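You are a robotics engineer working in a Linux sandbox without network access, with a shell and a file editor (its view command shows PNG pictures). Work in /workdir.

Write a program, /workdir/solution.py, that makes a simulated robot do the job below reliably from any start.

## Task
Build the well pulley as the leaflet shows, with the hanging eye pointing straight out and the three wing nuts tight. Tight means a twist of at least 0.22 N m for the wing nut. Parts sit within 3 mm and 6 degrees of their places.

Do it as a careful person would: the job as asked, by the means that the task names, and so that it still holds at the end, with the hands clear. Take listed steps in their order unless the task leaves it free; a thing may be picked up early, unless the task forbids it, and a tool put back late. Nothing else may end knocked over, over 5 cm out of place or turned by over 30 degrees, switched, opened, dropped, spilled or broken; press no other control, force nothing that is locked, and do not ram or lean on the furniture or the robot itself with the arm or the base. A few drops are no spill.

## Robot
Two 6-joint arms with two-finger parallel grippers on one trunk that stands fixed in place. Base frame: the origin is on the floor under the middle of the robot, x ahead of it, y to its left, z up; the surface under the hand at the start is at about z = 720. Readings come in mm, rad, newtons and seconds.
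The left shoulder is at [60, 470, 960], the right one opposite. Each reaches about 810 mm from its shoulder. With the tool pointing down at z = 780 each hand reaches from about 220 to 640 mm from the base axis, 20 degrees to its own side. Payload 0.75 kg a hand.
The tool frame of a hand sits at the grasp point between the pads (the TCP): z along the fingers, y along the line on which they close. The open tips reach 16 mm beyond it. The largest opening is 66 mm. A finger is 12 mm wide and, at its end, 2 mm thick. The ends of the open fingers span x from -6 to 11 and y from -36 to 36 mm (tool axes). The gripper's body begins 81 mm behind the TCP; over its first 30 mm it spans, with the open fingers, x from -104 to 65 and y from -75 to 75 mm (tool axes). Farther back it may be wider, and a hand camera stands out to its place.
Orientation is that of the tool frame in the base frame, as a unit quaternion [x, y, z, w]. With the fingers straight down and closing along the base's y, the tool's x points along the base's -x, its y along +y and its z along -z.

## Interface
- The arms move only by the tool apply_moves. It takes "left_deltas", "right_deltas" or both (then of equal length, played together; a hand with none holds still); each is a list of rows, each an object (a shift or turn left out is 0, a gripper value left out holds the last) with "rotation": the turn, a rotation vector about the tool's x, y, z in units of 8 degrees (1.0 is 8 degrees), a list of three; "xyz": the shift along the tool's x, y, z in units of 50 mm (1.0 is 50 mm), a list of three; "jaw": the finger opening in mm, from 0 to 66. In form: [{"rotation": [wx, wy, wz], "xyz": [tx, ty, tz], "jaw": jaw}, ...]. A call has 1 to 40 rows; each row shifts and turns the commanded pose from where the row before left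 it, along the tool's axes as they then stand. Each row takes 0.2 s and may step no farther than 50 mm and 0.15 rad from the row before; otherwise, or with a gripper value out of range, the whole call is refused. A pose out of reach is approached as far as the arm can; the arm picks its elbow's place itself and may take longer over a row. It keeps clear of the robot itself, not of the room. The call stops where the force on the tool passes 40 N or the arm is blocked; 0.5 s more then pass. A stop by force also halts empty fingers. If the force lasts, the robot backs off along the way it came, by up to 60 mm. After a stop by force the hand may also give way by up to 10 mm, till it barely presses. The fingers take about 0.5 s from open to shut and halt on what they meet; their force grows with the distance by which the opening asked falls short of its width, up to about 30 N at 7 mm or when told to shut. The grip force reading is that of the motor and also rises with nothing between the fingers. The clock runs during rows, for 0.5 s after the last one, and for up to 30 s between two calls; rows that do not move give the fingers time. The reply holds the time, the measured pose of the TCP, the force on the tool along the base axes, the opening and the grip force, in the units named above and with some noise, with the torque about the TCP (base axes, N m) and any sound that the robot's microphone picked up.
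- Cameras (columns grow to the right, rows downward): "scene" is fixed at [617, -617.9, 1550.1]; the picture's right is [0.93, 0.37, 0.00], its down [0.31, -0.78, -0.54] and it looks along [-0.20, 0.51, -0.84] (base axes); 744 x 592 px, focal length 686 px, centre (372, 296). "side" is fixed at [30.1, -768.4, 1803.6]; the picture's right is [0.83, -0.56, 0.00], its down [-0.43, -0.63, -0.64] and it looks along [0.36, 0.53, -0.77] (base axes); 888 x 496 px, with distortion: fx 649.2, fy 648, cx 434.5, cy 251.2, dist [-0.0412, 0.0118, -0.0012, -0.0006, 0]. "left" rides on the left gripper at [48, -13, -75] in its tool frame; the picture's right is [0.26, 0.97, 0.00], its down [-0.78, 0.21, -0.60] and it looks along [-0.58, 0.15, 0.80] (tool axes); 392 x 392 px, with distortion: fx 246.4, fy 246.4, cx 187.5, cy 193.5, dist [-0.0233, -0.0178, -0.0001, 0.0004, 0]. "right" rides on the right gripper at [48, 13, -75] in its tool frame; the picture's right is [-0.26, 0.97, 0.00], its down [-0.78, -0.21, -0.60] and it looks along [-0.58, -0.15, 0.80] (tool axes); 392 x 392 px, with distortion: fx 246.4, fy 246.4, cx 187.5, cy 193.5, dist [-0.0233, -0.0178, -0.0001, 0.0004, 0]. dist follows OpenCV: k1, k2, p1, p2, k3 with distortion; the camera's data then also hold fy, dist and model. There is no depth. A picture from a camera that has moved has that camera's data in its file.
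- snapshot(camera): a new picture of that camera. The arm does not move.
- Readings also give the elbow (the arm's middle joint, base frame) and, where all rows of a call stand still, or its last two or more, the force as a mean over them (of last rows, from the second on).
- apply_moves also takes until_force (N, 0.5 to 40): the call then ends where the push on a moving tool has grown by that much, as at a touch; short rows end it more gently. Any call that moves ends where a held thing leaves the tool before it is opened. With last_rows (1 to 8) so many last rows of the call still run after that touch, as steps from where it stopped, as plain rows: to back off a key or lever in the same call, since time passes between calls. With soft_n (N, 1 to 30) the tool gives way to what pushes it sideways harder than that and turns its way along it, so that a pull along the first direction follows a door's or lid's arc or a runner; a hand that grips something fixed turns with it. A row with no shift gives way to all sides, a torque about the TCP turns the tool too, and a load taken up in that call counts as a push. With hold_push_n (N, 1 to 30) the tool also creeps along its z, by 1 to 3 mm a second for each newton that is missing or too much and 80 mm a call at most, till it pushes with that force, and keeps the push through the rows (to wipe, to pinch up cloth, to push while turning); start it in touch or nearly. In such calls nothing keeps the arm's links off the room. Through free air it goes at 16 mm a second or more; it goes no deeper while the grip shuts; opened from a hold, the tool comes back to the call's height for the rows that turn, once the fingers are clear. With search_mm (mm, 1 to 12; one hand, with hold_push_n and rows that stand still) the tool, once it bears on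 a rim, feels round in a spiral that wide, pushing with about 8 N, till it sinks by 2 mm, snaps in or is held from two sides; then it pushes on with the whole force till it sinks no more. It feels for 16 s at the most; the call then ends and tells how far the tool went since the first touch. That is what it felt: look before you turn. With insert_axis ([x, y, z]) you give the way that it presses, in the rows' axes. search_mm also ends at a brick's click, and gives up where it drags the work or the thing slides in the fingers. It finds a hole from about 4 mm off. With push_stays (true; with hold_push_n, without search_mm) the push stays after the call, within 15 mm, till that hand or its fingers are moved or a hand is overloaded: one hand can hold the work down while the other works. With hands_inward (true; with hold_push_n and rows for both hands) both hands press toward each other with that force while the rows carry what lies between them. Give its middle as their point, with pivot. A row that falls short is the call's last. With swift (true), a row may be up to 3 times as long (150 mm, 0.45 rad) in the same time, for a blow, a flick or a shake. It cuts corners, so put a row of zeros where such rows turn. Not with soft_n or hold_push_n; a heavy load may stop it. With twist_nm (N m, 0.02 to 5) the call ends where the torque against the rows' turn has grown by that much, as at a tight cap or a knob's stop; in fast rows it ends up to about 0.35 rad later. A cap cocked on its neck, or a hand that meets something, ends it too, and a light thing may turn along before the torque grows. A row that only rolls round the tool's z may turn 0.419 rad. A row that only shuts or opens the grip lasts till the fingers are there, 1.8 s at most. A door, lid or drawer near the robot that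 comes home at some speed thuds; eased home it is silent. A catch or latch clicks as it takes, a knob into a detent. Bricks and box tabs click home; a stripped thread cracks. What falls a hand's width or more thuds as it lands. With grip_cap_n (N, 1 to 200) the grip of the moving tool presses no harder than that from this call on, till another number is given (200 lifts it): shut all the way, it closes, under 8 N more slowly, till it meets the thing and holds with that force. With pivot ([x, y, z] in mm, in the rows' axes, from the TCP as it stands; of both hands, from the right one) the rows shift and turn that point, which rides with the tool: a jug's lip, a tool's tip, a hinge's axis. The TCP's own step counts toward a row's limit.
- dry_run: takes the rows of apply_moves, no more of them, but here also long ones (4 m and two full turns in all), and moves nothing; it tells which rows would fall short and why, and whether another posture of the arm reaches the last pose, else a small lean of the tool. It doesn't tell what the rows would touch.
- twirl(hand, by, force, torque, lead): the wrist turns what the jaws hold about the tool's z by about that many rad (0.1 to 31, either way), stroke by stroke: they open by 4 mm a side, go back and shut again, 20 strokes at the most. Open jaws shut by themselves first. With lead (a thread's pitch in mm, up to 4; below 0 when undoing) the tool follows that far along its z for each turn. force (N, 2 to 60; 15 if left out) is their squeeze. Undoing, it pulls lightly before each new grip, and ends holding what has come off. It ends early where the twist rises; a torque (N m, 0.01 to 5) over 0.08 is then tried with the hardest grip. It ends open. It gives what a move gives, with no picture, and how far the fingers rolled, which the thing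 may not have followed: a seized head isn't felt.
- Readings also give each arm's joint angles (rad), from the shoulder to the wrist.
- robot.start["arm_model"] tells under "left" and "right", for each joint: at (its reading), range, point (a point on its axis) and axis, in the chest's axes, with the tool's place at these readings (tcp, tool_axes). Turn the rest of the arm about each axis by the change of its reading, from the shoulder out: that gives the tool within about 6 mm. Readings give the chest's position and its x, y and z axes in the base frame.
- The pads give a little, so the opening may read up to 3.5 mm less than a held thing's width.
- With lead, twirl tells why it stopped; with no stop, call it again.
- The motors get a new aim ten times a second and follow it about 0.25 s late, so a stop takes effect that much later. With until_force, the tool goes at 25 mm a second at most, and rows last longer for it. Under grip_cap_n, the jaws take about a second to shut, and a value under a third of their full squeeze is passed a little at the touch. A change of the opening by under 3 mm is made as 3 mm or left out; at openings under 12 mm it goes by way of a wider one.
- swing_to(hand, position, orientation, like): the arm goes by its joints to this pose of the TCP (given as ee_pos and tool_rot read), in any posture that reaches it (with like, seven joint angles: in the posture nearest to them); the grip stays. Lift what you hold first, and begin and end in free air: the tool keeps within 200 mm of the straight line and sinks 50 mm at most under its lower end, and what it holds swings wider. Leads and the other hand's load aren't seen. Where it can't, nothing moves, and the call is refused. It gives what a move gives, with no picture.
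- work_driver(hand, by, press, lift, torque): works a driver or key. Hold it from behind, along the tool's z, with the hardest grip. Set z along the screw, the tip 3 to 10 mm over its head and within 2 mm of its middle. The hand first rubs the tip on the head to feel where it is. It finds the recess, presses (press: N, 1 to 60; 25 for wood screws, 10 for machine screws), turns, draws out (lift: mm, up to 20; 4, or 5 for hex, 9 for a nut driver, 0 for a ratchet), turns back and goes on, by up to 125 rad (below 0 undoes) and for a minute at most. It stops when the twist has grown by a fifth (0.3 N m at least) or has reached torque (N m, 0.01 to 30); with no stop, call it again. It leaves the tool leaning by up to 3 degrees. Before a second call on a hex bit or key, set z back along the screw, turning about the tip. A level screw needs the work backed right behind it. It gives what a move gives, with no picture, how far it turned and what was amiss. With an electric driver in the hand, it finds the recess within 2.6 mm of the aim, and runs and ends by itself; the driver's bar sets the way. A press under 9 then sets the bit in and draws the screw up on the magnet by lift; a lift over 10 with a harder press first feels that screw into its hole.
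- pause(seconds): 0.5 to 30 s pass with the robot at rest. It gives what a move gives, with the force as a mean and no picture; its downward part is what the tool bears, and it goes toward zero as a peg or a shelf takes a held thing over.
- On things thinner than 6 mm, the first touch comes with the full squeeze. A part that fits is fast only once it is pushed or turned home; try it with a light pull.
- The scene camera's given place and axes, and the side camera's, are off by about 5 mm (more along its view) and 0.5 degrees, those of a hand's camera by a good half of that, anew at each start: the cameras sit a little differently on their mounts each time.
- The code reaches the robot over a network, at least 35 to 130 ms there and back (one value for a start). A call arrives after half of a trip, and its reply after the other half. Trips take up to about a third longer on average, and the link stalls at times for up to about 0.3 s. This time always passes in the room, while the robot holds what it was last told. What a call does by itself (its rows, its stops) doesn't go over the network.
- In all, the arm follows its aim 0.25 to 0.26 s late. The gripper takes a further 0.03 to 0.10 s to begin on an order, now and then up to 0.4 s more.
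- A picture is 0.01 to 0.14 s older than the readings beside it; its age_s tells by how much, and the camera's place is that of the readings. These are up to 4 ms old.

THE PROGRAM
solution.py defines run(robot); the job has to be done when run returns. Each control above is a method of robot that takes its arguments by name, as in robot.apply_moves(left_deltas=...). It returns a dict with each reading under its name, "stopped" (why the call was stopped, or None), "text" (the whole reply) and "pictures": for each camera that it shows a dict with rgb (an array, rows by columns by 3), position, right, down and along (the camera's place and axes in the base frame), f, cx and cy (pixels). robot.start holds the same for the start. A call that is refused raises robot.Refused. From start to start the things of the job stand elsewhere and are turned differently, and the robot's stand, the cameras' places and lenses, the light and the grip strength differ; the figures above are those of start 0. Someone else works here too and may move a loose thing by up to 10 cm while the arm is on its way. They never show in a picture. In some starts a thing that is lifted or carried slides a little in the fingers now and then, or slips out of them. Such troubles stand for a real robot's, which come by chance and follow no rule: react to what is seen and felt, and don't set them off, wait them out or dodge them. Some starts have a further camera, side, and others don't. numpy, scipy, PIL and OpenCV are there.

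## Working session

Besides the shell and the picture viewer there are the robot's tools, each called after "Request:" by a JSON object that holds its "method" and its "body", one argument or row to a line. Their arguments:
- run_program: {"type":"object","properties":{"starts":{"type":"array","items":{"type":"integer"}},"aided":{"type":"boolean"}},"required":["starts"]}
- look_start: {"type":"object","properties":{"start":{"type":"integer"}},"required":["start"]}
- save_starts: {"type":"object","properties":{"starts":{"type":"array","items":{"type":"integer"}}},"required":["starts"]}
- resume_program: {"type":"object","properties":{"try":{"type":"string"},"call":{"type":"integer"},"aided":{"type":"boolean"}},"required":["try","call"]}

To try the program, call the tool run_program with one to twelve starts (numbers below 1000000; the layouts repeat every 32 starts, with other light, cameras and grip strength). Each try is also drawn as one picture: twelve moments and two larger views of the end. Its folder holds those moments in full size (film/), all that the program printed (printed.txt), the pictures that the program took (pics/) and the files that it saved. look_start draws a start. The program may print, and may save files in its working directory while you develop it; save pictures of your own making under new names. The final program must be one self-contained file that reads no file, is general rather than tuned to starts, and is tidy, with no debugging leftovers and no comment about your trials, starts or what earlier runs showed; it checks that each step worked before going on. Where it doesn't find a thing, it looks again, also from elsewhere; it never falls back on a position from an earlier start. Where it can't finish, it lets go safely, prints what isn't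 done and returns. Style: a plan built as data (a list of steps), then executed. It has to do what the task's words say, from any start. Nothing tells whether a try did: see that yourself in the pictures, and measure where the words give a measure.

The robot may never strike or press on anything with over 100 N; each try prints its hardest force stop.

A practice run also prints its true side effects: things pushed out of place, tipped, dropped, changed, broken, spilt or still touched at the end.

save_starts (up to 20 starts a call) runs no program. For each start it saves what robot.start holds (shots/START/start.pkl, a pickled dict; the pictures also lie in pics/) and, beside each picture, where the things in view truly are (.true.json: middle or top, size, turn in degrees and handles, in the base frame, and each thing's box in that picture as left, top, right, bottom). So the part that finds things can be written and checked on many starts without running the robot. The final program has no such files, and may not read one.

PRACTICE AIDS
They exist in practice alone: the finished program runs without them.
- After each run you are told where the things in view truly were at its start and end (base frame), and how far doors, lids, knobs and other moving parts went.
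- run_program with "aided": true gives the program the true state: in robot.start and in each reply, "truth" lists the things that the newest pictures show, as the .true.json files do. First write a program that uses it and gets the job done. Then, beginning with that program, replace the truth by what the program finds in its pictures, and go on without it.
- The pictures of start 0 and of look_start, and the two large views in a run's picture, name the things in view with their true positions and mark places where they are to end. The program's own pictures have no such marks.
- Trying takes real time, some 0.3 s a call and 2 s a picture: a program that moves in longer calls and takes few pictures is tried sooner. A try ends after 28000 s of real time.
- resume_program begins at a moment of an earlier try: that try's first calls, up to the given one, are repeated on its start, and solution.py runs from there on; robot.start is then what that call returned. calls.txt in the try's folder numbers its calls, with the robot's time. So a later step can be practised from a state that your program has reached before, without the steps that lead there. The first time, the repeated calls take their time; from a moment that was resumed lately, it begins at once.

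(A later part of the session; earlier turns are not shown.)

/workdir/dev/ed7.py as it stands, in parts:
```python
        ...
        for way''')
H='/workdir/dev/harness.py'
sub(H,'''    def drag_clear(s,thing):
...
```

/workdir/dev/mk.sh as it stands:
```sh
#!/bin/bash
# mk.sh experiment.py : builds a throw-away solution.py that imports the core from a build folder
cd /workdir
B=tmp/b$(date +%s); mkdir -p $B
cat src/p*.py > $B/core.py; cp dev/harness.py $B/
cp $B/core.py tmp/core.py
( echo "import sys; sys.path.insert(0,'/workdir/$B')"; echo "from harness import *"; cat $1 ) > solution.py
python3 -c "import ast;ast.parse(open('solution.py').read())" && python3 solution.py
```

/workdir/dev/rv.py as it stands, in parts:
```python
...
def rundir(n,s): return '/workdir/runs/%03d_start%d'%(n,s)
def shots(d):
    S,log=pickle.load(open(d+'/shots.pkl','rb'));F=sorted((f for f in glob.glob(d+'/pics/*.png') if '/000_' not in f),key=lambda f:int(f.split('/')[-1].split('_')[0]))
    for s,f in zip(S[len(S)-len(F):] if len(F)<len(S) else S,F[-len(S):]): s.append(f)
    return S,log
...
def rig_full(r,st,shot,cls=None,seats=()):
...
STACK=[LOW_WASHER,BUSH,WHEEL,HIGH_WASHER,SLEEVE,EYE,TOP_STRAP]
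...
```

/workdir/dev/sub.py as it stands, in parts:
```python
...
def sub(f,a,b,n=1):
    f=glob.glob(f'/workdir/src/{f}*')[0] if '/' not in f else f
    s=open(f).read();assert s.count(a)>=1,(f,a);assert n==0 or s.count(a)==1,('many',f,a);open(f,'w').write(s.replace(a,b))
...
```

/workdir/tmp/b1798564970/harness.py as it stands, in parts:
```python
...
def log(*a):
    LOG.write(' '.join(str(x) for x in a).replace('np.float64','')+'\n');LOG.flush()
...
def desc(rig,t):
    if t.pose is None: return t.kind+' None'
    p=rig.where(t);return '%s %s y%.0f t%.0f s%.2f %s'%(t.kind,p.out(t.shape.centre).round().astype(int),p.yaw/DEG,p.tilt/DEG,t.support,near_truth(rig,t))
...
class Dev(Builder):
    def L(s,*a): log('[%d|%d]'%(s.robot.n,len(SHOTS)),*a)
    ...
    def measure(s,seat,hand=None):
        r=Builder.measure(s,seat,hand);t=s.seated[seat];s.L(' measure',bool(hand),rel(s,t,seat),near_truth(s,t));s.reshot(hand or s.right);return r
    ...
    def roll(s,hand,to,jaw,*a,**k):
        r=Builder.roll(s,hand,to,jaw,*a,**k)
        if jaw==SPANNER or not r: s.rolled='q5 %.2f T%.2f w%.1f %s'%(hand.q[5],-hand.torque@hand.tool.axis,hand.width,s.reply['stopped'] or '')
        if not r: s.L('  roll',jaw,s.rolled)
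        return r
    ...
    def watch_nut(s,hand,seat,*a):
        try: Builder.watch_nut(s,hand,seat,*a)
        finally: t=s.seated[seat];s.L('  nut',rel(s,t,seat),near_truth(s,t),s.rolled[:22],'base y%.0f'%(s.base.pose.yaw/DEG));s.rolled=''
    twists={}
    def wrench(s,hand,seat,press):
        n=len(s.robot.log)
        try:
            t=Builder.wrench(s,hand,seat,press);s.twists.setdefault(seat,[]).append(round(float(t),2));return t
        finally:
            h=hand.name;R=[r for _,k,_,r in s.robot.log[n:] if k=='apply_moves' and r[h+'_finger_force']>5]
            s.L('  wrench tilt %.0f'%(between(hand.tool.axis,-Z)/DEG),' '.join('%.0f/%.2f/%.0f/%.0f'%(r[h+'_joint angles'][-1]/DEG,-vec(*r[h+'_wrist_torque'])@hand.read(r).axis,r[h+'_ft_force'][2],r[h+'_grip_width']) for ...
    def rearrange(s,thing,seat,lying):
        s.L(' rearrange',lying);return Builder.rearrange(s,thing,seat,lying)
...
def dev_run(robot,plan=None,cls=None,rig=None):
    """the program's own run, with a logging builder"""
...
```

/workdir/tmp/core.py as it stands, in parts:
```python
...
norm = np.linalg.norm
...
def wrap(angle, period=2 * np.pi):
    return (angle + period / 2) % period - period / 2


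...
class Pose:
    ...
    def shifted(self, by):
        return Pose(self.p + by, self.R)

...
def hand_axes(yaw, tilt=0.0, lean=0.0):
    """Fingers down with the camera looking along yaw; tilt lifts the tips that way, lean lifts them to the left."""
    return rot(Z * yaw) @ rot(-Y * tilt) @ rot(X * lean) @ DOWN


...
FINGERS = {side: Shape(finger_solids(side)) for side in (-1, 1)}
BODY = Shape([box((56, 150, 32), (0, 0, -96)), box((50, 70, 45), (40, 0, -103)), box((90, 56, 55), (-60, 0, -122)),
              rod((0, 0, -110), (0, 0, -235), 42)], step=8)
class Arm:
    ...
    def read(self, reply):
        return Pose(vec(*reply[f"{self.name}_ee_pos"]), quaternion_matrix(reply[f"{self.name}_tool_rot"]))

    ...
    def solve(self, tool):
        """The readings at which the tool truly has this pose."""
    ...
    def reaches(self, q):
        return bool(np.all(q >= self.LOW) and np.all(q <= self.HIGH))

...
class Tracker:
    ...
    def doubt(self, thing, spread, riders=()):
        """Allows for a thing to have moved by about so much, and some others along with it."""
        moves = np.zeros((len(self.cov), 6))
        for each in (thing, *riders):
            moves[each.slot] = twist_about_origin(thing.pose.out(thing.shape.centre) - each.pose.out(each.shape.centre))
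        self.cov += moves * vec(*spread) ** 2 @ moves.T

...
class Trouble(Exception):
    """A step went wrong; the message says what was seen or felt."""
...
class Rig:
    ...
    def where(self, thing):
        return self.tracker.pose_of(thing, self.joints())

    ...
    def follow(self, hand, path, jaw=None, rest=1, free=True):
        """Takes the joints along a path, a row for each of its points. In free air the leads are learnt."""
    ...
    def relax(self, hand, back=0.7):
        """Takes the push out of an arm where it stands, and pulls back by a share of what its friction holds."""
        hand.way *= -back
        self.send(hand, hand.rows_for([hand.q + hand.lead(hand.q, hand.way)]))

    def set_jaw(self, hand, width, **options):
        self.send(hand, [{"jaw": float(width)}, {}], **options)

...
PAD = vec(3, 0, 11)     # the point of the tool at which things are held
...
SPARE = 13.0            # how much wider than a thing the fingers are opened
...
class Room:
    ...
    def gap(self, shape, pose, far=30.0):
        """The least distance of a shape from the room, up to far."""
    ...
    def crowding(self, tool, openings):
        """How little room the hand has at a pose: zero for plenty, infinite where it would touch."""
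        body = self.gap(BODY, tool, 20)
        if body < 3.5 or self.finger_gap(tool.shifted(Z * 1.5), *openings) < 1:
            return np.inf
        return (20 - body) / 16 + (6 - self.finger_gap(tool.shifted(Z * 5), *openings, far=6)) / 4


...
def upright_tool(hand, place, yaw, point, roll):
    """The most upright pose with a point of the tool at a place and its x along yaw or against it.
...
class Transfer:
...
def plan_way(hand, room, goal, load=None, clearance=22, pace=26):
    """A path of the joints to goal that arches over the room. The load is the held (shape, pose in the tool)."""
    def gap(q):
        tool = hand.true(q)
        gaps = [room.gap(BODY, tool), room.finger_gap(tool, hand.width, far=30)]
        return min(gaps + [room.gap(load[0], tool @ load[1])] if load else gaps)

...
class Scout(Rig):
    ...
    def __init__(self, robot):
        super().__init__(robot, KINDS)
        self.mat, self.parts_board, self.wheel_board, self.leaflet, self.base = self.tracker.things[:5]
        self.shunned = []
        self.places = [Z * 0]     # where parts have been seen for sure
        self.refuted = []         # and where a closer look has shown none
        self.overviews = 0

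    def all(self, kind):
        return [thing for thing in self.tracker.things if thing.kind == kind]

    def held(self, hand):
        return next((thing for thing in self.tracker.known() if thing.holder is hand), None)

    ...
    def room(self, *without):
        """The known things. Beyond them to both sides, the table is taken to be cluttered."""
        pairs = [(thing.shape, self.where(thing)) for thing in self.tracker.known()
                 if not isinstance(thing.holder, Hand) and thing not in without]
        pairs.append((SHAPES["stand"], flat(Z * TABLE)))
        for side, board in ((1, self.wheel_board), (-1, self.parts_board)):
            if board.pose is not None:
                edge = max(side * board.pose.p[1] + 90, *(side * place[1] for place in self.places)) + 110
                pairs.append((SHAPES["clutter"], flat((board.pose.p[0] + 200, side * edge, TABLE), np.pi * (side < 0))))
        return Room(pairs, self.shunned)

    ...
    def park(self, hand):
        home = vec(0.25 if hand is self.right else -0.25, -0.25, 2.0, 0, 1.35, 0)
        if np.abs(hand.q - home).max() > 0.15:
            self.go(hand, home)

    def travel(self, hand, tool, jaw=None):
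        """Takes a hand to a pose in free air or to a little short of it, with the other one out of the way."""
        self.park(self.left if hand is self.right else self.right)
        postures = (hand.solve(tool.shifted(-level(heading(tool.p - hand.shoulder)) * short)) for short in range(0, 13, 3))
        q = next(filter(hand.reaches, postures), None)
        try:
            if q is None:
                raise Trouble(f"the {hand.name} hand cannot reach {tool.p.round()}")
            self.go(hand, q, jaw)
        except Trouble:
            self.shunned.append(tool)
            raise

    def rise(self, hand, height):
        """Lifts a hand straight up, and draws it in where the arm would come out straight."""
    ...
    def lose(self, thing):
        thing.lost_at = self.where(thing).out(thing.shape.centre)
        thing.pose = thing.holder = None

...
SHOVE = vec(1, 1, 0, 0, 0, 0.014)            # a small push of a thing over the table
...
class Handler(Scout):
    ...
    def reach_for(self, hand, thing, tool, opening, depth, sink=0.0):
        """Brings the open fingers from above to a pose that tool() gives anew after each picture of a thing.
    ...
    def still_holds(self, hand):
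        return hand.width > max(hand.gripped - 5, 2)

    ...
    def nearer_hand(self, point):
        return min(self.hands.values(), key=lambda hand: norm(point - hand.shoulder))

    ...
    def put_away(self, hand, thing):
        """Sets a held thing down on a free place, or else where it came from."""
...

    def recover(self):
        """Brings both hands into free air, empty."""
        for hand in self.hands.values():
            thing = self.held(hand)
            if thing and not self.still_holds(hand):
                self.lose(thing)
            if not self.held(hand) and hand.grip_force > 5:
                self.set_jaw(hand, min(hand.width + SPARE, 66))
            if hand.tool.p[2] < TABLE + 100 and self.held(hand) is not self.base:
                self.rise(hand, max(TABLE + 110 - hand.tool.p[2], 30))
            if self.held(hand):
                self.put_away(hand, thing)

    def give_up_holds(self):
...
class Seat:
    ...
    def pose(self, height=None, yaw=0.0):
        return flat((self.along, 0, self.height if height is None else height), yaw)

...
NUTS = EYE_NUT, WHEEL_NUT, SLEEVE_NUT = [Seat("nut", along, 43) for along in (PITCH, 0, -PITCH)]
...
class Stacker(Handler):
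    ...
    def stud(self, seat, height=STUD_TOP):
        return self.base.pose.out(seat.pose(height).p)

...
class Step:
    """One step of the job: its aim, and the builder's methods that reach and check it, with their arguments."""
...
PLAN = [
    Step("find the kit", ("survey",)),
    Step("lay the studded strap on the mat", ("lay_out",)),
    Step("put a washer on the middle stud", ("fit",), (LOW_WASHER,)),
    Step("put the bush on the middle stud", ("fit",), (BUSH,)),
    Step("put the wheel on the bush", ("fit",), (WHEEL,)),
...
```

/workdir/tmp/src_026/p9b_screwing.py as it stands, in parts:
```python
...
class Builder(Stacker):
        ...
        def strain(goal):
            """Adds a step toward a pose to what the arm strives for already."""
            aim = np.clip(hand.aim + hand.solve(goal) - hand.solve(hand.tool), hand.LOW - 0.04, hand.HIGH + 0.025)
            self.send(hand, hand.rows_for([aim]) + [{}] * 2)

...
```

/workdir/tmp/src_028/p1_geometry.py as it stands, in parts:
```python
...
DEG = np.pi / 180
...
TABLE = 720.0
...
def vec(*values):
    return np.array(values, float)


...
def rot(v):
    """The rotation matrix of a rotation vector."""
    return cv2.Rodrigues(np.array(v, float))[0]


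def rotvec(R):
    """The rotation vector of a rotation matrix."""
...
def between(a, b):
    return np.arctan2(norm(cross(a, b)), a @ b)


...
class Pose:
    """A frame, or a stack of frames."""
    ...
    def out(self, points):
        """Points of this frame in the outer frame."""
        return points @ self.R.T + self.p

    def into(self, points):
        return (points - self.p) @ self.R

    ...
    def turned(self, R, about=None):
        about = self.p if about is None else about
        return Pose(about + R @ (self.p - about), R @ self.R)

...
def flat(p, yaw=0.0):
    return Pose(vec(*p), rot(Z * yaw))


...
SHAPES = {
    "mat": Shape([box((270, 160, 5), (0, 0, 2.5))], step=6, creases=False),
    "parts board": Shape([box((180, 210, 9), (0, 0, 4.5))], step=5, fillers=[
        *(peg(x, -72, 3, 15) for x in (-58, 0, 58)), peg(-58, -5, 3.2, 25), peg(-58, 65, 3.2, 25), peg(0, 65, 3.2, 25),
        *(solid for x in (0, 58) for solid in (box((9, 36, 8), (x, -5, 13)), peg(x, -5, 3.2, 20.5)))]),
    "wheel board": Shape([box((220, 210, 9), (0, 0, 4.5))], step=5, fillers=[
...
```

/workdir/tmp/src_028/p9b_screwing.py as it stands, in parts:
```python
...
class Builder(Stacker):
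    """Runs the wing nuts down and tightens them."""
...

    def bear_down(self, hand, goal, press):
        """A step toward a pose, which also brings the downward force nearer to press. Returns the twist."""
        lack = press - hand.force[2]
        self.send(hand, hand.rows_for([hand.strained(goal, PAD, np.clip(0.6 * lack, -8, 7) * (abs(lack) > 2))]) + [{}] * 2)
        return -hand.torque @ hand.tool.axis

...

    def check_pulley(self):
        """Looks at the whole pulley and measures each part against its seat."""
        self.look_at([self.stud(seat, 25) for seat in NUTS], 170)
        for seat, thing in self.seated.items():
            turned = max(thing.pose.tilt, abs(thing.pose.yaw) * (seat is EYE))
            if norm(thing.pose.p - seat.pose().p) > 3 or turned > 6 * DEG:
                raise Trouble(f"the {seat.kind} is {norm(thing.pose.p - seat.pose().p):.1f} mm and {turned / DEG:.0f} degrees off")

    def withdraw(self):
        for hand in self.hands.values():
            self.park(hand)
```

```bash
cd /workdir; cat dev/sub.py; cp -r src tmp/src_029; cd dev; python3 - <<'E'
from sub import *
sub('p7','''        self.overviews = 0

''','''        self.overviews = 0
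        self.helper = None        # a hand that keeps its place while the other one works

    def other(self, hand):
        return self.left if hand is self.right else self.right

''')
sub('p7','''        pairs.append((SHAPES["stand"], flat(Z * TABLE)))
''','''        pairs.append((SHAPES["stand"], flat(Z * TABLE)))
        if self.helper:
            tool = self.helper.tool
            pairs += [(BODY, tool)] + [(shape, tool @ flat(Y * side * self.helper.width / 2)) for side, shape in FINGERS.items()]
''')
sub('p7','''with the other one out of the way."""
        self.park(self.left if hand is self.right else self.right)
''','''with the other one out of the way unless it helps."""
        if not self.helper:
            self.park(self.other(hand))
''')
sub('p8','''    def recover(self):
        """Brings both hands into free air, empty."""
        for hand in self.hands.values():
            thing = self.held(hand)
            if thing and not self.still_holds(hand):
                self.lose(thing)
            if not self.held(hand) and hand.grip_force > 5:
                self.set_jaw(hand, min(hand.width + SPARE, 66))
            if hand.tool.p[2] < TABLE + 100 and self.held(hand) is not self.base:
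                self.rise(hand, max(TABLE + 110 - hand.tool.p[2], 30))
            if self.held(hand):
                self.put_away(hand, thing)
''','''    def free(self, hand):
        """Brings a hand into free air, empty."""
        thing = self.held(hand)
        if thing and not self.still_holds(hand):
            self.lose(thing)
        if not self.held(hand) and hand.grip_force > 5:
            self.set_jaw(hand, min(hand.width + SPARE, 66))
        if hand.tool.p[2] < TABLE + 100 and self.held(hand) is not self.base:
            self.rise(hand, max(TABLE + 110 - hand.tool.p[2], 30))
        if self.held(hand):
            self.put_away(hand, thing)

    def recover(self):
        """Frees both hands; one that helps waits till the other one is out of its way."""
        if self.helper:
            self.free(self.other(self.helper))
            self.park(self.other(self.helper))
            self.helper = None
        for hand in self.hands.values():
            self.free(hand)
''')
s=open('/workdir/src/p9b_screwing.py').read()
a,b=s.index('    def bear_down'),s.index('    def check_pulley')
s=s[:a]+'''    def steady(self, hand):
        """Grips the drilled strap by the end that is nearer to a hand, which leans well away from the other studs."""
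        if self.helper is hand:
            return
        self.recover()
        room, outward = self.room(), np.pi * (self.base.pose.into(hand.shoulder)[0] < 0)

        def tool(lean):
            end, R = self.base.pose @ flat(Z * 41, outward), hand_axes(self.base.pose.yaw + outward, -lean)
            return Pose(end.out(X * 82) - R @ PAD, R)

        lean = min(np.arange(29, 51, 3) * DEG, key=lambda each: hand.strain(tool(each)) + room.crowding(tool(each), [60]) - 8 * each)
        self.reach_for(hand, self.base, lambda: tool(lean), 62, 25)
        self.set_jaw(hand, 0)
        if abs(hand.width - 43.7) > 3.5:
            raise Trouble(f"the fingers shut to {hand.width} mm on the drilled strap")
        self.relax(hand, 0)
        self.tracker.doubt(self.base, 1.5 * SHOVE)
        self.helper = hand

    def on_hub(self, hand, seat, roll):
        """The pose in which a hand grips the hub of a nut, close behind the wings, with its wrist near a roll."""
        halfway = upright_tool(hand, self.stud(seat, seat.height + 8.3), self.where(self.seated[seat]).yaw - 0.65, PAD, roll)
        return halfway.turned(rot(Z * 0.35), self.stud(seat))

    def stroke(self, hand, seat, start):
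        """The joints that turn a hand from a pose about a stud, as far as it reaches and keeps clear."""
        room, path = self.room(), []
        for turn in np.arange(0, 2.4, 0.05):
            tool = start.turned(rot(-Z * turn), self.stud(seat))
            if not hand.reaches(hand.solve(tool)) or room.gap(BODY, tool) < 12:
                break
            path.append(hand.solve(tool))
        return path

    def wrench(self, hand, seat, tight):
        """Grips a nut by its hub and turns against the wings, till it takes a twist or the stroke ends. Returns the twist."""
        nut, twists = self.seated[seat], [0.0]
        path = max((self.stroke(hand, seat, self.on_hub(hand, seat, roll)) for roll in (-1.6, 1.6)), key=len)
        if len(path) < 8:
            return 0.0
        self.reach_for(hand, nut, lambda: self.on_hub(hand, seat, path[0][5]), 27, 17)
        self.set_jaw(hand, 0)
        if not 12 < hand.width < 22:
            raise Trouble(f"the fingers shut to {hand.width} mm on the nut's hub")
        self.relax(hand, 0)
        start = hand.tool
        for q in self.stroke(hand, seat, start)[1:]:
            self.follow(hand, [q], rest=2, free=False)
            twists.append(-hand.torque @ hand.tool.axis)
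            if np.mean(twists[-2:]) > tight:
                break
        nut.pose = nut.pose.turned(rot(Z * rotvec(hand.tool.R @ start.R.T)[2] * 0.8))
        self.relax(hand, 0)
        self.set_jaw(hand, 30)
        self.rise(hand, 40)
        self.watch_nut(hand, seat, 2)
        self.measure(seat, hand)
        return np.mean(twists[-2:])

    def tighten(self, seat, tight):
        """Turns a nut till it takes a twist, while the other hand holds the pulley. The hands share the middle nut."""
        hand = self.nearer_hand(self.stud(seat))
        for _ in range(6):
            self.steady(self.other(hand))
            if self.wrench(hand, seat, tight) > tight:
                return
            if seat is WHEEL_NUT:
                hand = self.other(hand)
        raise Trouble("the nut does not come tight")

'''+s[b:]
s=s.replace('''        """Looks at the whole pulley and measures each part against its seat."""
''','''        """Looks at the whole pulley and measures each part against its seat."""
        self.recover()
''').replace('''    def withdraw(self):
''','''    def withdraw(self):
        self.recover()
''')
open('/workdir/src/p9b_screwing.py','w').write(s)
h=open('harness.py').read()
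a,b=h.index("    def wrench(s"),h.index("    def rearrange(s")
h=h[:a]+'''    def steady(s,hand):
        was=s.helper is hand;Builder.steady(s,hand)
        if not was: s.L(' steady',hand.name,'w%.1f lean %.0f'%(hand.width,between(hand.tool.axis,-Z)/DEG),s.base.pose.into(hand.tool.out(PAD)),'F',hand.force,desc(s,s.base))
    def wrench(s,hand,seat,tight):
        n=len(s.robot.log)
        try:
            t=Builder.wrench(s,hand,seat,tight);s.twists.setdefault(seat,[]).append(round(float(t),2));return t
        finally:
            h=hand.name;R=[r for _,k,_,r in s.robot.log[n:] if k=='apply_moves' and r[h+'_finger_force']>5]
            s.L('  wrench',seat.along,h,'tilt %.0f'%(between(hand.tool.axis,-Z)/DEG),' '.join('%.0f/%.2f/%.0f/%.0f'%(r[h+'_joint angles'][-1]/DEG,-vec(*r[h+'_wrist_torque'])@hand.read(r).axis,r[h+'_ft_force'][2],r[h+'_grip_width']) for r in R),desc(s,s.base))
'''+h[b:]
open('harness.py','w').write(h)
E
grep -n "def flat" -A4 ../src/p1_geometry.py; cat ../exp/torque.py
```

```text
import glob
def sub(f,a,b,n=1):
    f=glob.glob(f'/workdir/src/{f}*')[0] if '/' not in f else f
    s=open(f).read();assert s.count(a)>=1,(f,a);assert n==0 or s.count(a)==1,('many',f,a);open(f,'w').write(s.replace(a,b))
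def cut(f,a,b,new):
    "replace from the start of a up to the start of b"
    f=glob.glob(f'/workdir/src/{f}*')[0] if '/' not in f else f
    s=open(f).read();i=s.index(a);j=s.index(b,i+1) if b else len(s);open(f,'w').write(s[:i]+new+s[j:])
136:def flat(p, yaw=0.0):
137-    return Pose(vec(*p), rot(Z * yaw))
138-
139-
140-def stack(poses):
class Exp(Dev):
    def angles(s,seat):
        tr=s.robot.truth;b=[t for t in tr if t['name']=='studded strap']
        n=min((t for t in tr if t['name']=='wing nut'),key=lambda t:norm(vec(*t['centre'])-s.stud(seat)),default=None)
        return (n['yaw']-b[0]['yaw'],b[0]['yaw'],b[0]['centre'][0],b[0]['centre'][1]) if b and n else (0,0,0,0)
    def bear_down(s,hand,goal,press):
        t=Dev.bear_down(s,hand,goal,press)
        s.trace.append((s.robot.n,press,t,(hand.aim-hand.q-hand.drag[:,0])[5]*11.5,hand.force[2],*s.angles(s.at),hand.tool.p[2],hand.q[5]/DEG,hand.width,between(hand.tool.axis,-Z)/DEG,*hand.force[:2]));return t
    def grip_hub(s,hand,seat):
        s.at=seat;Dev.grip_hub(s,hand,seat);s.trace=[];s.traces.append((seat.along,hand.name,s.trace));s.L(' hub',s.base.pose.into(hand.tool.out(Z*16))-X*seat.along)
    traces=[]
    def probe(s,hand,seat,script):
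        s.grip_hub(hand,seat);start=hand.tool;q5=hand.q[5]
        for press,way,count,until in script:
            for _ in range(8):
                if abs(hand.force[2]-press)>3: s.bear_down(hand,hand.tool,press+np.sign(press-hand.force[2])*2)
            tw=[0,0]
            for _ in range(count):
                goal=hand.tool.turned(rot(-Z*way*.05),s.stud(seat))
                if not hand.reaches(hand.solve(goal)): break
                tw.append(s.bear_down(hand,goal,press))
                if np.mean(tw[-3:])>until: break
                if len(s.trace)>9 and abs(s.trace[-1][6]-s.trace[-9][6])>7: break
        s.look(hand,[s.base]);s.L(' hub after',s.base.pose.into(hand.tool.out(Z*16))-X*seat.along)
        s.leave_hub(hand,seat,q5-hand.q[5]);s.measure(seat)
    def tighten(s,seat):
        Dev.tighten(s,seat);hand=s.nearer_hand(s.stud(seat));s.L(' TIGHT',s.twists[seat])
        if seat in s.probed: return
        s.probed.append(seat)
        if seat is NUTS[0]:
            s.probe(hand,seat,[(24,-1,30,9)]);s.probe(hand,seat,[(24,-1,30,9)])
            s.probe(hand,seat,[(24,1,8,9),(24,-1,8,9),(10,1,8,9),(10,-1,8,9),(2,1,8,9),(2,-1,8,9),(31,1,8,9),(31,-1,8,9)])
            for _ in range(4):
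                s.probe(hand,seat,[(10,1,30,.28)])
                if np.mean([x[2] for x in s.trace[-3:]])>.25: break
            s.probe(hand,seat,[(10,1,3,9),(30,1,3,9),(10,1,3,9),(30,1,40,.75)])
        else: s.probe(hand,seat,[(30,1,40,.9)])
    probed=[]
def run(robot):
    try: dev_run(robot,cls=Exp)
    finally: pickle.dump(Exp.traces,open('traces.pkl','wb'))
```

```bash
cd /workdir; cat > exp/hold.py <<'E'
class Exp(Dev):
    def angle(s,seat):
        tr=s.robot.truth;b=[t for t in tr if t['name']=='studded strap']
        n=min((t for t in tr if t['name']=='wing nut'),key=lambda t:norm(vec(*t['centre'])-s.stud(seat)),default=None)
        return n['yaw']-b[0]['yaw'] if b and n else 0
    def probe(s,seat):
        for hand in [s.nearer_hand(s.stud(seat))]+[s.other(s.nearer_hand(s.stud(seat)))]*(seat is WHEEL_NUT):
            s.steady(s.other(hand))
            path=max((s.stroke(hand,seat,s.on_hub(hand,seat,roll).turned(rot(Z*.7),s.stud(seat))) for roll in (-1.6,1.6)),key=len)
            if len(path)>18: break
        else: return s.L(' no probe')
        s.reach_for(hand,s.seated[seat],lambda:s.on_hub(hand,seat,path[14][5]),27,17);s.set_jaw(hand,0);s.relax(hand,0)
        start=hand.tool;a0=s.angle(seat);turn=0;out=[]
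        def step(d):
            nonlocal turn
            turn+=d;tool=start.turned(rot(-Z*turn),s.stud(seat));q=hand.solve(tool)
            if not hand.reaches(q) or s.room().gap(BODY,tool)<9: return False
            s.follow(hand,[q],rest=2,free=False);out.append('%.0f:%.0f/%.2f'%(turn/DEG,-wrap(s.angle(seat)-a0,360),-hand.torque@hand.tool.axis));return True
        for _ in range(45):
            if not step(-.04) or wrap(s.angle(seat)-a0,360)>9: break
        for _ in range(50):
            if not step(.04) or wrap(s.angle(seat)-a0,360)<=0 or -hand.torque@hand.tool.axis>.8: break
        s.L('  PROBE',seat.along,hand.name,*out)
        s.relax(hand,0);s.set_jaw(hand,30);s.rise(hand,40);s.watch_nut(hand,seat,2);s.measure(seat,hand)
    def push(s,seat,t):
        hand=s.nearer_hand(s.stud(seat));s.steady(s.other(hand));s.wrench(hand,seat,t)
def run(robot):
    k=int(os.getcwd().split('start')[-1]) if 'start' in os.getcwd() else 0
    E,M,S=NUTS
    P=[('probe',E),('probe',M),('probe',S)]
    scripts=[[('tighten',S,.55),('tighten',E,.55),('tighten',M,.35)]+P+[('tighten',E,.85),('tighten',M,.45)]+P[::-1]+[('push',S,1.6),('push',E,1.6)],
             [('tighten',E,.6),('tighten',S,.55),('probe',S),('tighten',M,.3)]+P[::-1]+[('tighten',M,.6)]+P+[('push',E,1.6),('push',M,1.6)]]
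    n=[i for i,st in enumerate(PLAN) if 'tighten' in st.methods][0]
    plan=PLAN[:n]+[Step('%s %s %s'%(m,seat.along,a),(m,),(seat,*a)) for m,seat,*a in scripts[k%2]]+PLAN[-1:]
    print(os.getcwd());core.TRIES=4
    dev_run(robot,plan,Exp)
E
dev/mk.sh exp/hold.py; cd dev; cat > q51.py <<'E'
from rv import *
rig,S,L=rig_full(28,171,len(shots(rundir(28,171))[0])-3,seats=STACK+list(NUTS))
for hand in rig.hands.values():
    hand.q=vec(0.25 if hand is rig.right else -0.25, -0.25, 2.0, 0, 1.35, 0)
for hand in rig.hands.values():
    rig.helper=None;room,outward=rig.room(),np.pi*(rig.base.pose.into(hand.shoulder)[0]<0)
    def tool(lean):
        end,R=rig.base.pose@flat(Z*41,outward),hand_axes(rig.base.pose.yaw+outward,-lean)
        return Pose(end.out(X*82)-R@PAD,R)
    print(hand.name,[(l,round(float(hand.strain(tool(l*DEG))),2),round(room.crowding(tool(l*DEG),[60]),2)) for l in range(29,51,3)])
    home=hand.q;t=tool(50*DEG);print(len(plan_way(hand,room,hand.solve(t.shifted(Z*47)))));hand.q=hand.solve(t);hand.width=44;rig.helper=hand;w=rig.other(hand)
    for seat in NUTS:
        if rig.nearer_hand(rig.stud(seat)) is w or seat is WHEEL_NUT:
            nut=rig.seated[seat];out=[];t0=time.time()
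            for y in range(0,180,15):
                nut.pose=seat.pose(yaw=y*DEG);out.append(max(len(rig.stroke(w,seat,rig.on_hub(w,seat,r))) for r in(-1.6,1.6)))
            print(w.name,seat.along,out,time.time()-t0,len(plan_way(w,rig.room(),w.solve(rig.on_hub(w,seat,0).shifted(Z*40)))))
    hand.q=home
E
python3 q51.py
```

```text
left [(29, 0.46, 0.0), (32, 0.53, 0.0), (35, 0.61, 0.0), (38, 0.71, 0.0), (41, 0.83, 0.0), (44, 0.96, 0.0), (47, 1.09, 0.0), (50, 1.23, 0.0)]
38
right 75.0 [48, 48, 48, 48, 48, 48, 48, 48, 48, 48, 48, 48] 1.3964591026306152 27
right 0 [0, 5, 10, 15, 21, 26, 31, 36, 42, 47, 48, 0] 0.6798148155212402 32
right -75.0 [0, 0, 0, 0, 0, 0, 0, 0, 0, 0, 0, 0] 0.06273651123046875 39
right [(29, 0.98, 0.0), (32, 1.08, 0.0), (35, 1.22, 0.0), (38, 1.3, 0.0), (41, 1.35, 0.0), (44, 1.36, 0.0), (47, 1.54, 0.0), (50, 1.72, np.float64(0.06))]
24
left 0 [19, 19, 19, 19, 18, 18, 17, 17, 17, 20, 20, 20] 0.6418254375457764 44
```

```bash
cd /workdir/dev; python3 - <<'E'
from sub import *
sub('p9b','''        hand = self.nearer_hand(self.stud(seat))
        for _ in range(6):
            self.steady''','''        hand = self.hand_for(seat)
        for _ in range(6):
            self.steady''')
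sub('p9b','''    def steady(self, hand):''','''    def hand_for(self, seat):
        """The hand on the side of the pulley where a stud is; the nearer one for the middle."""
        return self.nearer_hand(self.base.pose.out(X * seat.along * 5))

    def steady(self, hand):''')
sub('/workdir/exp/hold.py','s.nearer_hand(s.stud(seat))','s.hand_for(seat)',0)
E
cd ..; dev/mk.sh exp/hold.py
```

```text
(no output)
```

Request:
{"method": "run_program", "body": {
  "starts": [184,187],
  "aided": true
}}

```text
start 184: the program ran to its end; ended at 3225 s after 2241 calls; force stops 0; side effects: none; picture: runs/030_start184/film.png
truly, at the start (base frame, mm): studded strap middle [515.0, -25.0, 753.0], turned -90.0 degrees; nylon washer middle [463.0, -284.0, 739.0], turned -92.0 degrees; nylon washer middle [461.0, -342.0, 739.0], turned -92.0 degrees; brass bush middle [369.0, -212.0, 742.0], turned -180.0 degrees; pulley wheel middle [465.0, 170.0, 742.0], turned -74.0 degrees; spacer sleeve middle [512.0, -177.0, 730.0], turned -10.0 degrees; hanging eye middle [582.0, -276.0, 736.0], turned 138.0 degrees; drilled strap middle [465.0, 353.0, 739.0], turned -1.0 degrees; wing nut middle [398.0, -223.0, 739.0], turned -92.0 degrees; wing nut middle [396.0, -281.0, 739.0], turned -92.0 degrees; wing nut middle [429.0, -396.0, 728.0], turned -89.0 degrees; rubber work mat middle [515.0, -25.0, 722.0], turned -90.0 degrees; wheel board middle [464.0, 283.0, 729.0], turned -91.0 degrees; small parts board middle [468.0, -284.0, 732.0], turned -92.0 degrees; leaflet middle [700.0, -10.0, 853.0], turned -90.0 degrees
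truly, at the end (base frame, mm): studded strap middle [457.0, -28.0, 753.0], turned -102.0 degrees; nylon washer middle [457.0, -29.0, 731.0], turned -63.0 degrees; nylon washer middle [457.0, -28.0, 762.0], turned -53.0 degrees; brass bush middle [457.0, -29.0, 746.0], turned -104.0 degrees; pulley wheel middle [457.0, -29.0, 746.0], turned -44.0 degrees; spacer sleeve middle [472.0, 44.0, 747.0], turned 45.0 degrees; hanging eye middle [435.0, -128.0, 747.0], turned -102.0 degrees; drilled strap middle [457.0, -28.0, 766.0], turned 78.0 degrees; wing nut middle [441.0, -101.0, 778.0], turned 49.0 degrees; wing nut middle [457.0, -28.0, 778.0], turned 94.0 degrees; wing nut middle [472.0, 44.0, 778.0], turned 146.0 degrees; wheel board middle [464.0, 283.0, 729.0], turned -91.0 degrees; small parts board middle [468.0, -285.0, 732.0], turned -92.0 degrees; blue t-shirt middle [513.0, -656.0, 765.0], its own corners (two of the hem, then the upper outer ends) [[613.0, -700.0, 722.0], [580.0, -681.0, 721.0], [610.0, -616.0, 750.0], [610.0, -631.0, 724.0]], the middle of its top edge [455.0, -634.0, 798.0], 12% lying open
/workdir/runs/030_start184
calls 2241 cpu 131 [] {-75.0: [0.26, 0.78, 1.72], 75.0: [0.61, 0.92, 1.72], 0: [0.35, 0.38, 0.45]}

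start 187: the program ran to its end; ended at 3290 s after 2197 calls; force stops 0; side effects: none; picture: runs/030_start187/film.png
truly, at the start (base frame, mm): studded strap middle [515.0, -25.0, 753.0], turned -90.0 degrees; nylon washer middle [474.0, -291.0, 739.0], turned -90.0 degrees; nylon washer middle [474.0, -349.0, 739.0], turned -90.0 degrees; brass bush middle [350.0, -272.0, 733.0], turned -102.0 degrees; pulley wheel middle [499.0, 235.0, 742.0], turned -130.0 degrees; spacer sleeve middle [544.0, -229.0, 747.0], turned -90.0 degrees; hanging eye middle [544.0, -320.0, 745.0], turned -90.0 degrees; drilled strap middle [472.0, 351.0, 739.0], turned -6.0 degrees; wing nut middle [488.0, -191.0, 728.0], turned 97.0 degrees; wing nut middle [397.0, -302.0, 735.0], turned 175.0 degrees; wing nut middle [433.0, -384.0, 730.0], turned -176.0 degrees; rubber work mat middle [515.0, -25.0, 722.0], turned -90.0 degrees; small parts board middle [479.0, -291.0, 732.0], turned -90.0 degrees; leaflet middle [700.0, -10.0, 853.0], turned -90.0 degrees; wheel board middle [465.0, 282.0, 729.0], turned -96.0 degrees; blue t-shirt middle [513.0, -656.0, 765.0], its own corners (two of the hem, then the upper outer ends) [[613.0, -700.0, 722.0], [580.0, -681.0, 721.0], [610.0, -616.0, 750.0], [610.0, -631.0, 724.0]], the middle of its top edge [455.0, -634.0, 798.0], 12% lying open
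truly, at the end (base frame, mm): studded strap middle [469.0, -36.0, 753.0], turned -99.0 degrees; nylon washer middle [469.0, -35.0, 731.0], turned -54.0 degrees; nylon washer middle [469.0, -35.0, 762.0], turned -44.0 degrees; brass bush middle [469.0, -36.0, 746.0], turned -25.0 degrees; pulley wheel middle [470.0, -36.0, 746.0], turned 155.0 degrees; spacer sleeve middle [480.0, 37.0, 747.0], turned -12.0 degrees; hanging eye middle [453.0, -136.0, 747.0], turned -100.0 degrees; drilled strap middle [469.0, -35.0, 766.0], turned 81.0 degrees; wing nut middle [481.0, 37.0, 778.0], turned -133.0 degrees; wing nut middle [469.0, -36.0, 778.0], turned 135.0 degrees; wing nut middle [458.0, -109.0, 778.0], turned -54.0 degrees; wheel board middle [465.0, 281.0, 729.0], turned -96.0 degrees; small parts board middle [480.0, -292.0, 732.0], turned -90.0 degrees; blue t-shirt middle [513.0, -656.0, 765.0], its own corners (two of the hem, then the upper outer ends) [[613.0, -700.0, 722.0], [580.0, -681.0, 721.0], [610.0, -616.0, 750.0], [610.0, -631.0, 724.0]], the middle of its top edge [455.0, -634.0, 798.0], 12% lying open
/workdir/runs/030_start187
calls 2197 cpu 146 ['789:the fingers met something on their way to the nut'] {75.0: [0.63, 1.51], -75.0: [0.25, 0.56], 0: [0.33, 0.61, 1.68]}
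```

```bash
cd /workdir/dev; for s in 184 187; do echo == $s; sed -n '/see that the eye still/,$p' ../runs/030_start$s/log.txt | grep -E "steady|PROBE|SOUND|TROUBLE|Done|refit" | cut -c1-900; done; python3 q50.py 30 184 187
```

```text
== 184
[1124|233] Done: see that the eye still points straight out. t1727 cpu100
[1147|236]  steady right w43.7 lean 46 [82.6 -0.6 40.3] F [1.4 0.6 0.3] studded strap [463 -38 752] y-96 t0 s0.60 TRUE[464 -36 753] y-97 t0
[1270|246] Done: tighten -75.0 [0.55]. t1909 cpu104
[1295|249]  steady left w43.7 lean 50 [-81.3   1.   41.7] F [-1.1  1.4 -0.6] studded strap [462 -37 752] y-96 t0 s0.62 TRUE[463 -35 753] y-97 t0
[1350|254] Done: tighten 75.0 [0.55]. t2022 cpu106
[1419|259] Done: tighten 0 [0.35]. t2101 cpu108
[1505|262]   PROBE 75.0 right -2:-0/-0.23 -5:-1/-0.26 -7:-2/-0.25 -9:-2/-0.21 -11:-3/-0.24 -14:-3/-0.20 -16:-4/-0.19 -18:-4/-0.16 -21:-5/-0.20 -23:-5/-0.17 -25:-5/-0.14 -28:-5/-0.15 -30:-5/-0.12 -32:-5/-0.06 -34:-5/-0.06 -37:-5/-0.03 -39:-5/0.04 -41:-5/-0.05 -44:-5/-0.10 -46:-5/-0.16 -48:-6/-0.20 -50:-7/-0.24 -53:-7/-0.23 -55:-8/-0.24 -57:-9/-0.25 -60:-10/-0.19 -57:-10/0.01 -55:-10/0.00 -53:-10/-0.01 -50:-10/0.06 -48:-10/0.15 -46:-10/0.23 -44:-9/0.22 -41:-9/0.27 -39:-8/0.23 -37:-8/0.24 -34:-8/0.26 -32:-8/0.22 -30:-7/0.18 -28:-7/0.21 -25:-7/0.18 -23:-7/0.13 -21:-7/0.13 -18:-7/0.10 -16:-7/0.09 -14:-7/0.07 -11:-7/0.02 -9:-7/0.01 -7:-7/-0.03 -5:-7/0.06 -2:-7/0.11 0:-7/0.22 2:-7/0.26 5:-7/0.22 7:-6/0.27 9:-6/0.27 11:-5/0.33 14:-5/0.20 16:-4/0.29 18:-2/0.28 21:-1/0.35 23:1/0.35
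[1510|264] Done: probe 75.0 []. t2212 cpu109
[1576|267]   PROBE 0 right -2:-0/-0.18 -5:-1/-0.20 -7:-2/-0.17 -9:-3/-0.17 -11:-4/-0.17 -14:-5/-0.21 -16:-6/-0.17 -18:-7/-0.15 -21:-8/-0.14 -23:-8/-0.17 -25:-9/-0.10 -28:-10/-0.11 -25:-9/0.16 -23:-9/0.09 -21:-9/0.06 -18:-9/0.05 -16:-9/0.04 -14:-9/-0.04 -11:-9/-0.02 -9:-9/0.01 -7:-9/0.00 -5:-9/0.13 -2:-9/0.16 0:-8/0.15 2:-7/0.29 5:-6/0.21 7:-5/0.21 9:-5/0.27 11:-3/0.23 14:-1/0.28 16:-0/0.25
[1581|269] Done: probe 0 []. t2294 cpu111
[1606|272]  steady right w43.7 lean 47 [81.7 -0.3 41.7] F [1.6 0.3 0.1] studded strap [461 -36 752] y-97 t0 s0.54 TRUE[462 -35 753] y-97 t0
[1639|275]   PROBE -75.0 left -2:-1/-0.13 -5:-3/-0.17 -7:-5/-0.14 -9:-7/-0.25 -11:-10/-0.16 -9:-10/-0.00 -7:-9/0.05 -5:-9/0.14 -2:-9/0.18 0:-8/0.21 2:-6/0.24 5:-5/0.22 7:-3/0.24 9:-1/0.23 11:-0/0.29
[1644|277] Done: probe -75.0 []. t2388 cpu113
[1670|280]  steady left w43.7 lean 50 [-81.5   0.2  41.6] F [-1.7  1.6  0. ] studded strap [461 -38 752] y-97 t0 s0.66 TRUE[461 -35 753] y-97 t0
[1714|285] Done: tighten 75.0 [0.85]. t2490 cpu116
[1778|293]  steady right w43.7 lean 47 [82.4  0.4 41.8] F [1.6 0.2 0. ] studded strap [460 -36 752] y-98 t0 s0.51 TRUE[461 -36 753] y-98 t0
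[1823|298] Done: tighten 0 [0.45]. t2633 cpu119
[1856|301]   PROBE -75.0 left -2:-2/-0.10 -5:-4/-0.08 -7:-7/-0.07 -9:-9/-0.10 -11:-12/-0.06 -9:-12/0.09 -7:-11/0.09 -5:-10/0.10 -2:-8/0.12 0:-7/0.15 2:-5/0.16 5:-2/0.17 7:-1/0.10 9:1/0.16
[1861|303] Done: probe -75.0 []. t2677 cpu120
[1887|306]  steady left w43.7 lean 50 [-83.2  -0.7  40. ] F [ 1.8 -1.9  0.7] studded strap [460 -38 752] y-97 t0 s0.69 TRUE[460 -36 753] y-97 t0
[1978|309]   PROBE 0 right -2:-0/-0.24 -5:-1/-0.29 -7:-1/-0.24 -9:-2/-0.23 -11:-2/-0.22 -14:-3/-0.23 -16:-3/-0.18 -18:-3/-0.20 -21:-3/-0.11 -23:-3/-0.14 -25:-4/-0.11 -28:-4/-0.09 -30:-4/-0.09 -32:-4/-0.04 -34:-3/0.00 -37:-3/-0.05 -39:-3/-0.03 -41:-3/-0.05 -44:-4/-0.14 -46:-4/-0.19 -48:-4/-0.27 -50:-5/-0.25 -53:-5/-0.24 -55:-6/-0.27 -57:-6/-0.19 -60:-7/-0.21 -62:-7/-0.21 -64:-8/-0.26 -66:-9/-0.32 -69:-11/-0.34 -66:-11/-0.01 -64:-11/0.03 -62:-11/0.01 -60:-11/-0.02 -57:-11/-0.04 -55:-11/0.02 -53:-11/0.08 -50:-11/0.19 -48:-11/0.21 -46:-11/0.27 -44:-10/0.29 -41:-10/0.23 -39:-10/0.23 -37:-10/0.22 -34:-9/0.21 -32:-9/0.14 -30:-9/0.17 -28:-9/0.13 -25:-9/0.16 -23:-9/0.08 -21:-9/0.07 -18:-9/0.02 -16:-9/0.01 -14:-9/-0.01 -11:-9/-0.05 -9:-9/0.01 -7:-9/0.05 -5:-9/0.12 -2:-9/0.20 0:-9/0.26 2:-9/0.25 5:-8/0.24 7:-8/0.21 9:-8/0.19 11:-8/0.29 14:-7/0.34 16:-6/0.45 18:-4/0.48 21:-2/0.55 23:-0/0.58
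[1983|311] Done: probe 0 []. t2840 cpu123
[2077|314]   PROBE 75.0 right -2:-1/-0.25 -5:-1/-0.29 -7:-1/-0.22 -9:-2/-0.28 -11:-2/-0.20 -14:-2/-0.19 -16:-3/-0.18 -18:-3/-0.17 -21:-3/-0.17 -23:-3/-0.11 -25:-3/-0.12 -28:-3/-0.14 -30:-3/-0.04 -32:-3/-0.08 -34:-3/-0.04 -37:-3/-0.01 -39:-3/-0.05 -41:-3/-0.08 -44:-3/-0.15 -46:-4/-0.21 -48:-4/-0.23 -50:-5/-0.30 -53:-5/-0.32 -55:-5/-0.23 -57:-6/-0.27 -60:-6/-0.27 -62:-7/-0.36 -64:-8/-0.40 -66:-9/-0.41 -69:-11/-0.41 -66:-12/-0.06 -64:-12/0.01 -62:-12/0.09 -60:-12/0.06 -57:-12/-0.06 -55:-12/0.01 -53:-12/0.12 -50:-12/0.20 -48:-12/0.24 -46:-12/0.24 -44:-11/0.32 -41:-11/0.27 -39:-11/0.29 -37:-11/0.22 -34:-11/0.21 -32:-11/0.22 -30:-11/0.15 -28:-11/0.17 -25:-11/0.08 -23:-11/0.04 -21:-11/0.09 -18:-11/0.04 -16:-11/0.04 -14:-11/-0.02 -11:-11/0.01 -9:-11/0.01 -7:-11/0.10 -5:-11/0.17 -2:-11/0.24 0:-11/0.28 2:-11/0.34 5:-11/0.23 7:-11/0.27 9:-11/0.29 11:-10/0.33 14:-9/0.44 16:-7/0.49 18:-5/0.52 21:-3/0
[2082|316] Done: probe 75.0 []. t2953 cpu125
[2104|319]  steady right w43.7 lean 47 [82.  -0.1 41.3] F [ 0.4  2.  -1.2] studded strap [459 -35 752] y-97 t0 s0.51 TRUE[460 -34 753] y-97 t0
[2146|324] Done: push -75.0 [1.6]. t3047 cpu127
[2172|327]  steady left w43.7 lean 50 [-82.    0.1  40. ] F [ 2.9 -1.4  0.6] studded strap [459 -34 752] y-99 t0 s0.72 TRUE[459 -32 753] y-99 t0
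[2225|332] Done: push 75.0 [1.6]. t3159 cpu129
[2238|335] Done: check the pulley. t3212 cpu131
== 187
[1175|247] Done: see that the eye still points straight out. t1914 cpu116
[1197|250]  steady left w43.8 lean 50 [-81.7   1.2  42.5] F [-3.6  0.3  0. ] studded strap [466 -39 752] y-99 t0 s0.77 TRUE[467 -39 753] y-99 t0
[1251|255] Done: tighten 75.0 [0.6]. t2015 cpu118
[1274|258]  steady right w43.8 lean 47 [81.8  0.3 41. ] F [ 0.6 -0.2 -0.6] studded strap [468 -38 752] y-99 t0 s0.54 TRUE[468 -38 753] y-99 t0
[1392|268] Done: tighten -75.0 [0.55]. t2198 cpu122
[1465|271]   PROBE -75.0 left -2:-0/-0.19 -5:-1/-0.30 -7:-3/-0.26 -9:-3/-0.22 -11:-4/-0.25 -14:-5/-0.25 -16:-6/-0.14 -18:-6/-0.18 -21:-7/-0.21 -23:-7/-0.15 -25:-7/-0.15 -28:-8/-0.16 -30:-8/-0.22 -32:-8/-0.13 -34:-8/-0.12 -37:-8/-0.04 -39:-8/0.02 -41:-8/-0.02 -44:-8/0.02 -46:-8/-0.02 -48:-8/-0.12 -50:-9/-0.16 -53:-9/-0.28 -55:-10/-0.28 -53:-10/0.02 -50:-10/0.11 -48:-10/0.20 -46:-10/0.19 -44:-9/0.25 -41:-8/0.23 -39:-7/0.20 -37:-7/0.23 -34:-6/0.20 -32:-6/0.20 -30:-6/0.17 -28:-5/0.19 -25:-5/0.19 -23:-5/0.12 -21:-5/0.11 -18:-5/0.08 -16:-5/0.05 -14:-5/0.07 -11:-5/0.01 -9:-5/-0.03 -7:-5/0.01 -5:-5/-0.03 -2:-5/0.05 0:-5/0.18 2:-5/0.19 5:-4/0.18 7:-3/0.18 9:-3/0.28 11:-2/0.24 14:-1/0.28 16:-0/0.38
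[1470|273] Done: probe -75.0 []. t2294 cpu124
[1496|276]  steady left w43.8 lean 50 [-82.8  -0.6  40.4] F [-3.3  1.7 -0.5] studded strap [469 -39 752] y-98 t0 s0.58 TRUE[468 -38 753] y-99 t0
[1563|281] Done: tighten 0 [0.3]. t2424 cpu127
[1594|284]  steady right w43.8 lean 50 [81.1  1.3 41.4] F [ 1.1 -0.5 -0.8] studded strap [469 -36 752] y-99 t0 s0.54 TRUE[470 -37 753] y-98 t0
[1629|287]   PROBE -75.0 left -2:-0/-0.10 -5:-1/-0.21 -7:-3/-0.16 -9:-4/-0.13 -11:-6/-0.12 -14:-8/-0.14 -16:-10/-0.19 -14:-10/0.03 -11:-10/0.08 -9:-10/0.10 -7:-9/0.18 -5:-7/0.15 -2:-6/0.19 0:-5/0.18 2:-3/0.19 5:-2/0.16 7:-1/0.23 9:-0/0.24
[1634|289] Done: probe -75.0 []. t2528 cpu129
[1658|292]  steady left w43.8 lean 50 [-81.6   0.6  42. ] F [ 1.5 -0.6 -0.3] studded strap [470 -37 752] y-98 t0 s0.59 TRUE[470 -37 753] y-98 t0
[1710|295]   PROBE 0 right -2:-1/-0.19 -5:-2/-0.17 -7:-4/-0.23 -9:-7/-0.16 -11:-8/-0.17 -14:-10/-0.15 -11:-11/0.00 -9:-11/0.07 -7:-11/0.12 -5:-10/0.12 -2:-9/0.15 0:-8/0.20 2:-7/0.25 5:-6/0.28 7:-4/0.28 9:-2/0.26 11:-0/0.35
[1715|297] Done: probe 0 []. t2641 cpu131
[1790|300]   PROBE 75.0 right -2:-1/-0.18 -5:-2/-0.20 -7:-2/-0.25 -9:-3/-0.25 -11:-4/-0.23 -14:-4/-0.18 -16:-4/-0.14 -18:-5/-0.12 -21:-5/-0.14 -23:-5/-0.11 -25:-5/-0.10 -28:-6/-0.09 -30:-6/-0.09 -32:-6/-0.07 -34:-6/-0.00 -37:-6/0.03 -39:-6/-0.09 -41:-6/-0.11 -44:-6/-0.11 -46:-7/-0.19 -48:-7/-0.16 -50:-9/-0.24 -53:-10/-0.26 -50:-10/0.02 -48:-10/0.04 -46:-10/0.11 -44:-9/0.20 -41:-9/0.27 -39:-8/0.32 -37:-8/0.26 -34:-7/0.23 -32:-7/0.29 -30:-7/0.26 -28:-6/0.20 -25:-6/0.24 -23:-6/0.17 -21:-6/0.18 -18:-6/0.17 -16:-6/0.10 -14:-6/0.10 -11:-6/0.05 -9:-6/-0.01 -7:-6/0.00 -5:-6/0.02 -2:-6/-0.01 0:-6/0.05 2:-6/0.09 5:-6/0.21 7:-5/0.26 9:-5/0.25 11:-4/0.27 14:-4/0.34 16:-3/0.32 18:-3/0.37 21:-2/0.40 23:-0/0.39
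[1795|302] Done: probe 75.0 []. t2733 cpu133
[1834|307] Done: tighten 0 [0.6]. t2777 cpu135
[1901|310]   PROBE 75.0 right -2:-1/-0.23 -5:-2/-0.22 -7:-3/-0.23 -9:-4/-0.25 -11:-5/-0.22 -14:-5/-0.16 -16:-6/-0.20 -18:-7/-0.20 -21:-7/-0.14 -23:-8/-0.23 -25:-8/-0.14 -28:-9/-0.17 -30:-9/-0.08 -32:-9/-0.16 -34:-9/-0.02 -37:-9/-0.11 -39:-9/-0.06 -41:-9/-0.02 -44:-9/-0.00 -46:-9/-0.06 -48:-9/-0.11 -50:-10/-0.20 -48:-10/0.17 -46:-9/0.19 -44:-8/0.24 -41:-8/0.24 -39:-7/0.22 -37:-6/0.23 -34:-6/0.21 -32:-5/0.22 -30:-5/0.23 -28:-5/0.17 -25:-4/0.21 -23:-4/0.18 -21:-4/0.20 -18:-4/0.15 -16:-4/0.06 -14:-4/0.09 -11:-4/0.05 -9:-4/0.04 -7:-4/-0.01 -5:-4/0.01 -2:-4/0.01 0:-4/0.12 2:-4/0.14 5:-4/0.23 7:-3/0.24 9:-3/0.34 11:-2/0.28 14:-1/0.28 16:-0/0.40
[1906|312] Done: probe 75.0 []. t2862 cpu137
[1977|315]   PROBE 0 right -2:-1/-0.25 -5:-1/-0.20 -7:-2/-0.20 -9:-3/-0.22 -11:-3/-0.17 -14:-4/-0.24 -16:-4/-0.09 -18:-5/-0.20 -21:-5/-0.07 -23:-5/-0.17 -25:-5/-0.14 -28:-6/-0.04 -30:-6/-0.05 -32:-6/-0.12 -34:-6/-0.01 -37:-6/-0.05 -39:-6/-0.01 -41:-6/-0.00 -44:-6/-0.05 -46:-6/-0.15 -48:-6/-0.21 -50:-6/-0.24 -53:-7/-0.23 -55:-7/-0.25 -57:-8/-0.22 -57:-8/-0.16 -55:-9/0.06 -53:-8/0.01 -50:-8/0.08 -48:-8/0.02 -46:-8/0.24 -44:-8/0.23 -41:-8/0.32 -39:-7/0.31 -37:-7/0.25 -34:-7/0.27 -32:-6/0.26 -30:-6/0.21 -28:-6/0.20 -25:-6/0.16 -23:-6/0.06 -21:-6/-0.04 -18:-6/0.01 -16:-6/0.00 -14:-6/0.04 -11:-6/0.05 -9:-6/0.15 -7:-6/0.19 -5:-5/0.34 -2:-4/0.46 0:-2/0.55 2:-0/0.60
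[1982|317] Done: probe 0 []. t2949 cpu138
[2006|320]  steady right w43.8 lean 47 [82.2 -0.1 41.2] F [ 0.6  1.  -0.1] studded strap [469 -36 752] y-98 t0 s0.55 TRUE[469 -37 753] y-98 t0
[2041|323]   PROBE -75.0 left -2:-0/-0.13 -5:-2/-0.14 -7:-4/-0.10 -9:-6/-0.06 -11:-8/-0.09 -14:-10/-0.13 -11:-9/0.05 -9:-7/0.07 -7:-6/0.06 -5:-4/0.11 -2:-2/0.09 0:-0/0.11
[2046|325] Done: probe -75.0 []. t3044 cpu140
[2069|328]  steady left w43.8 lean 50 [-82.3   0.   41. ] F [ 2.2 -0.4 -1.4] studded strap [469 -37 752] y-98 t0 s0.67 TRUE[469 -37 753] y-98 t0
[2137|333] Done: push 75.0 [1.6]. t3171 cpu143
[2183|338] Done: push 0 [1.6]. t3226 cpu145
[2195|341] Done: check the pulley. t3279 cpu146
```

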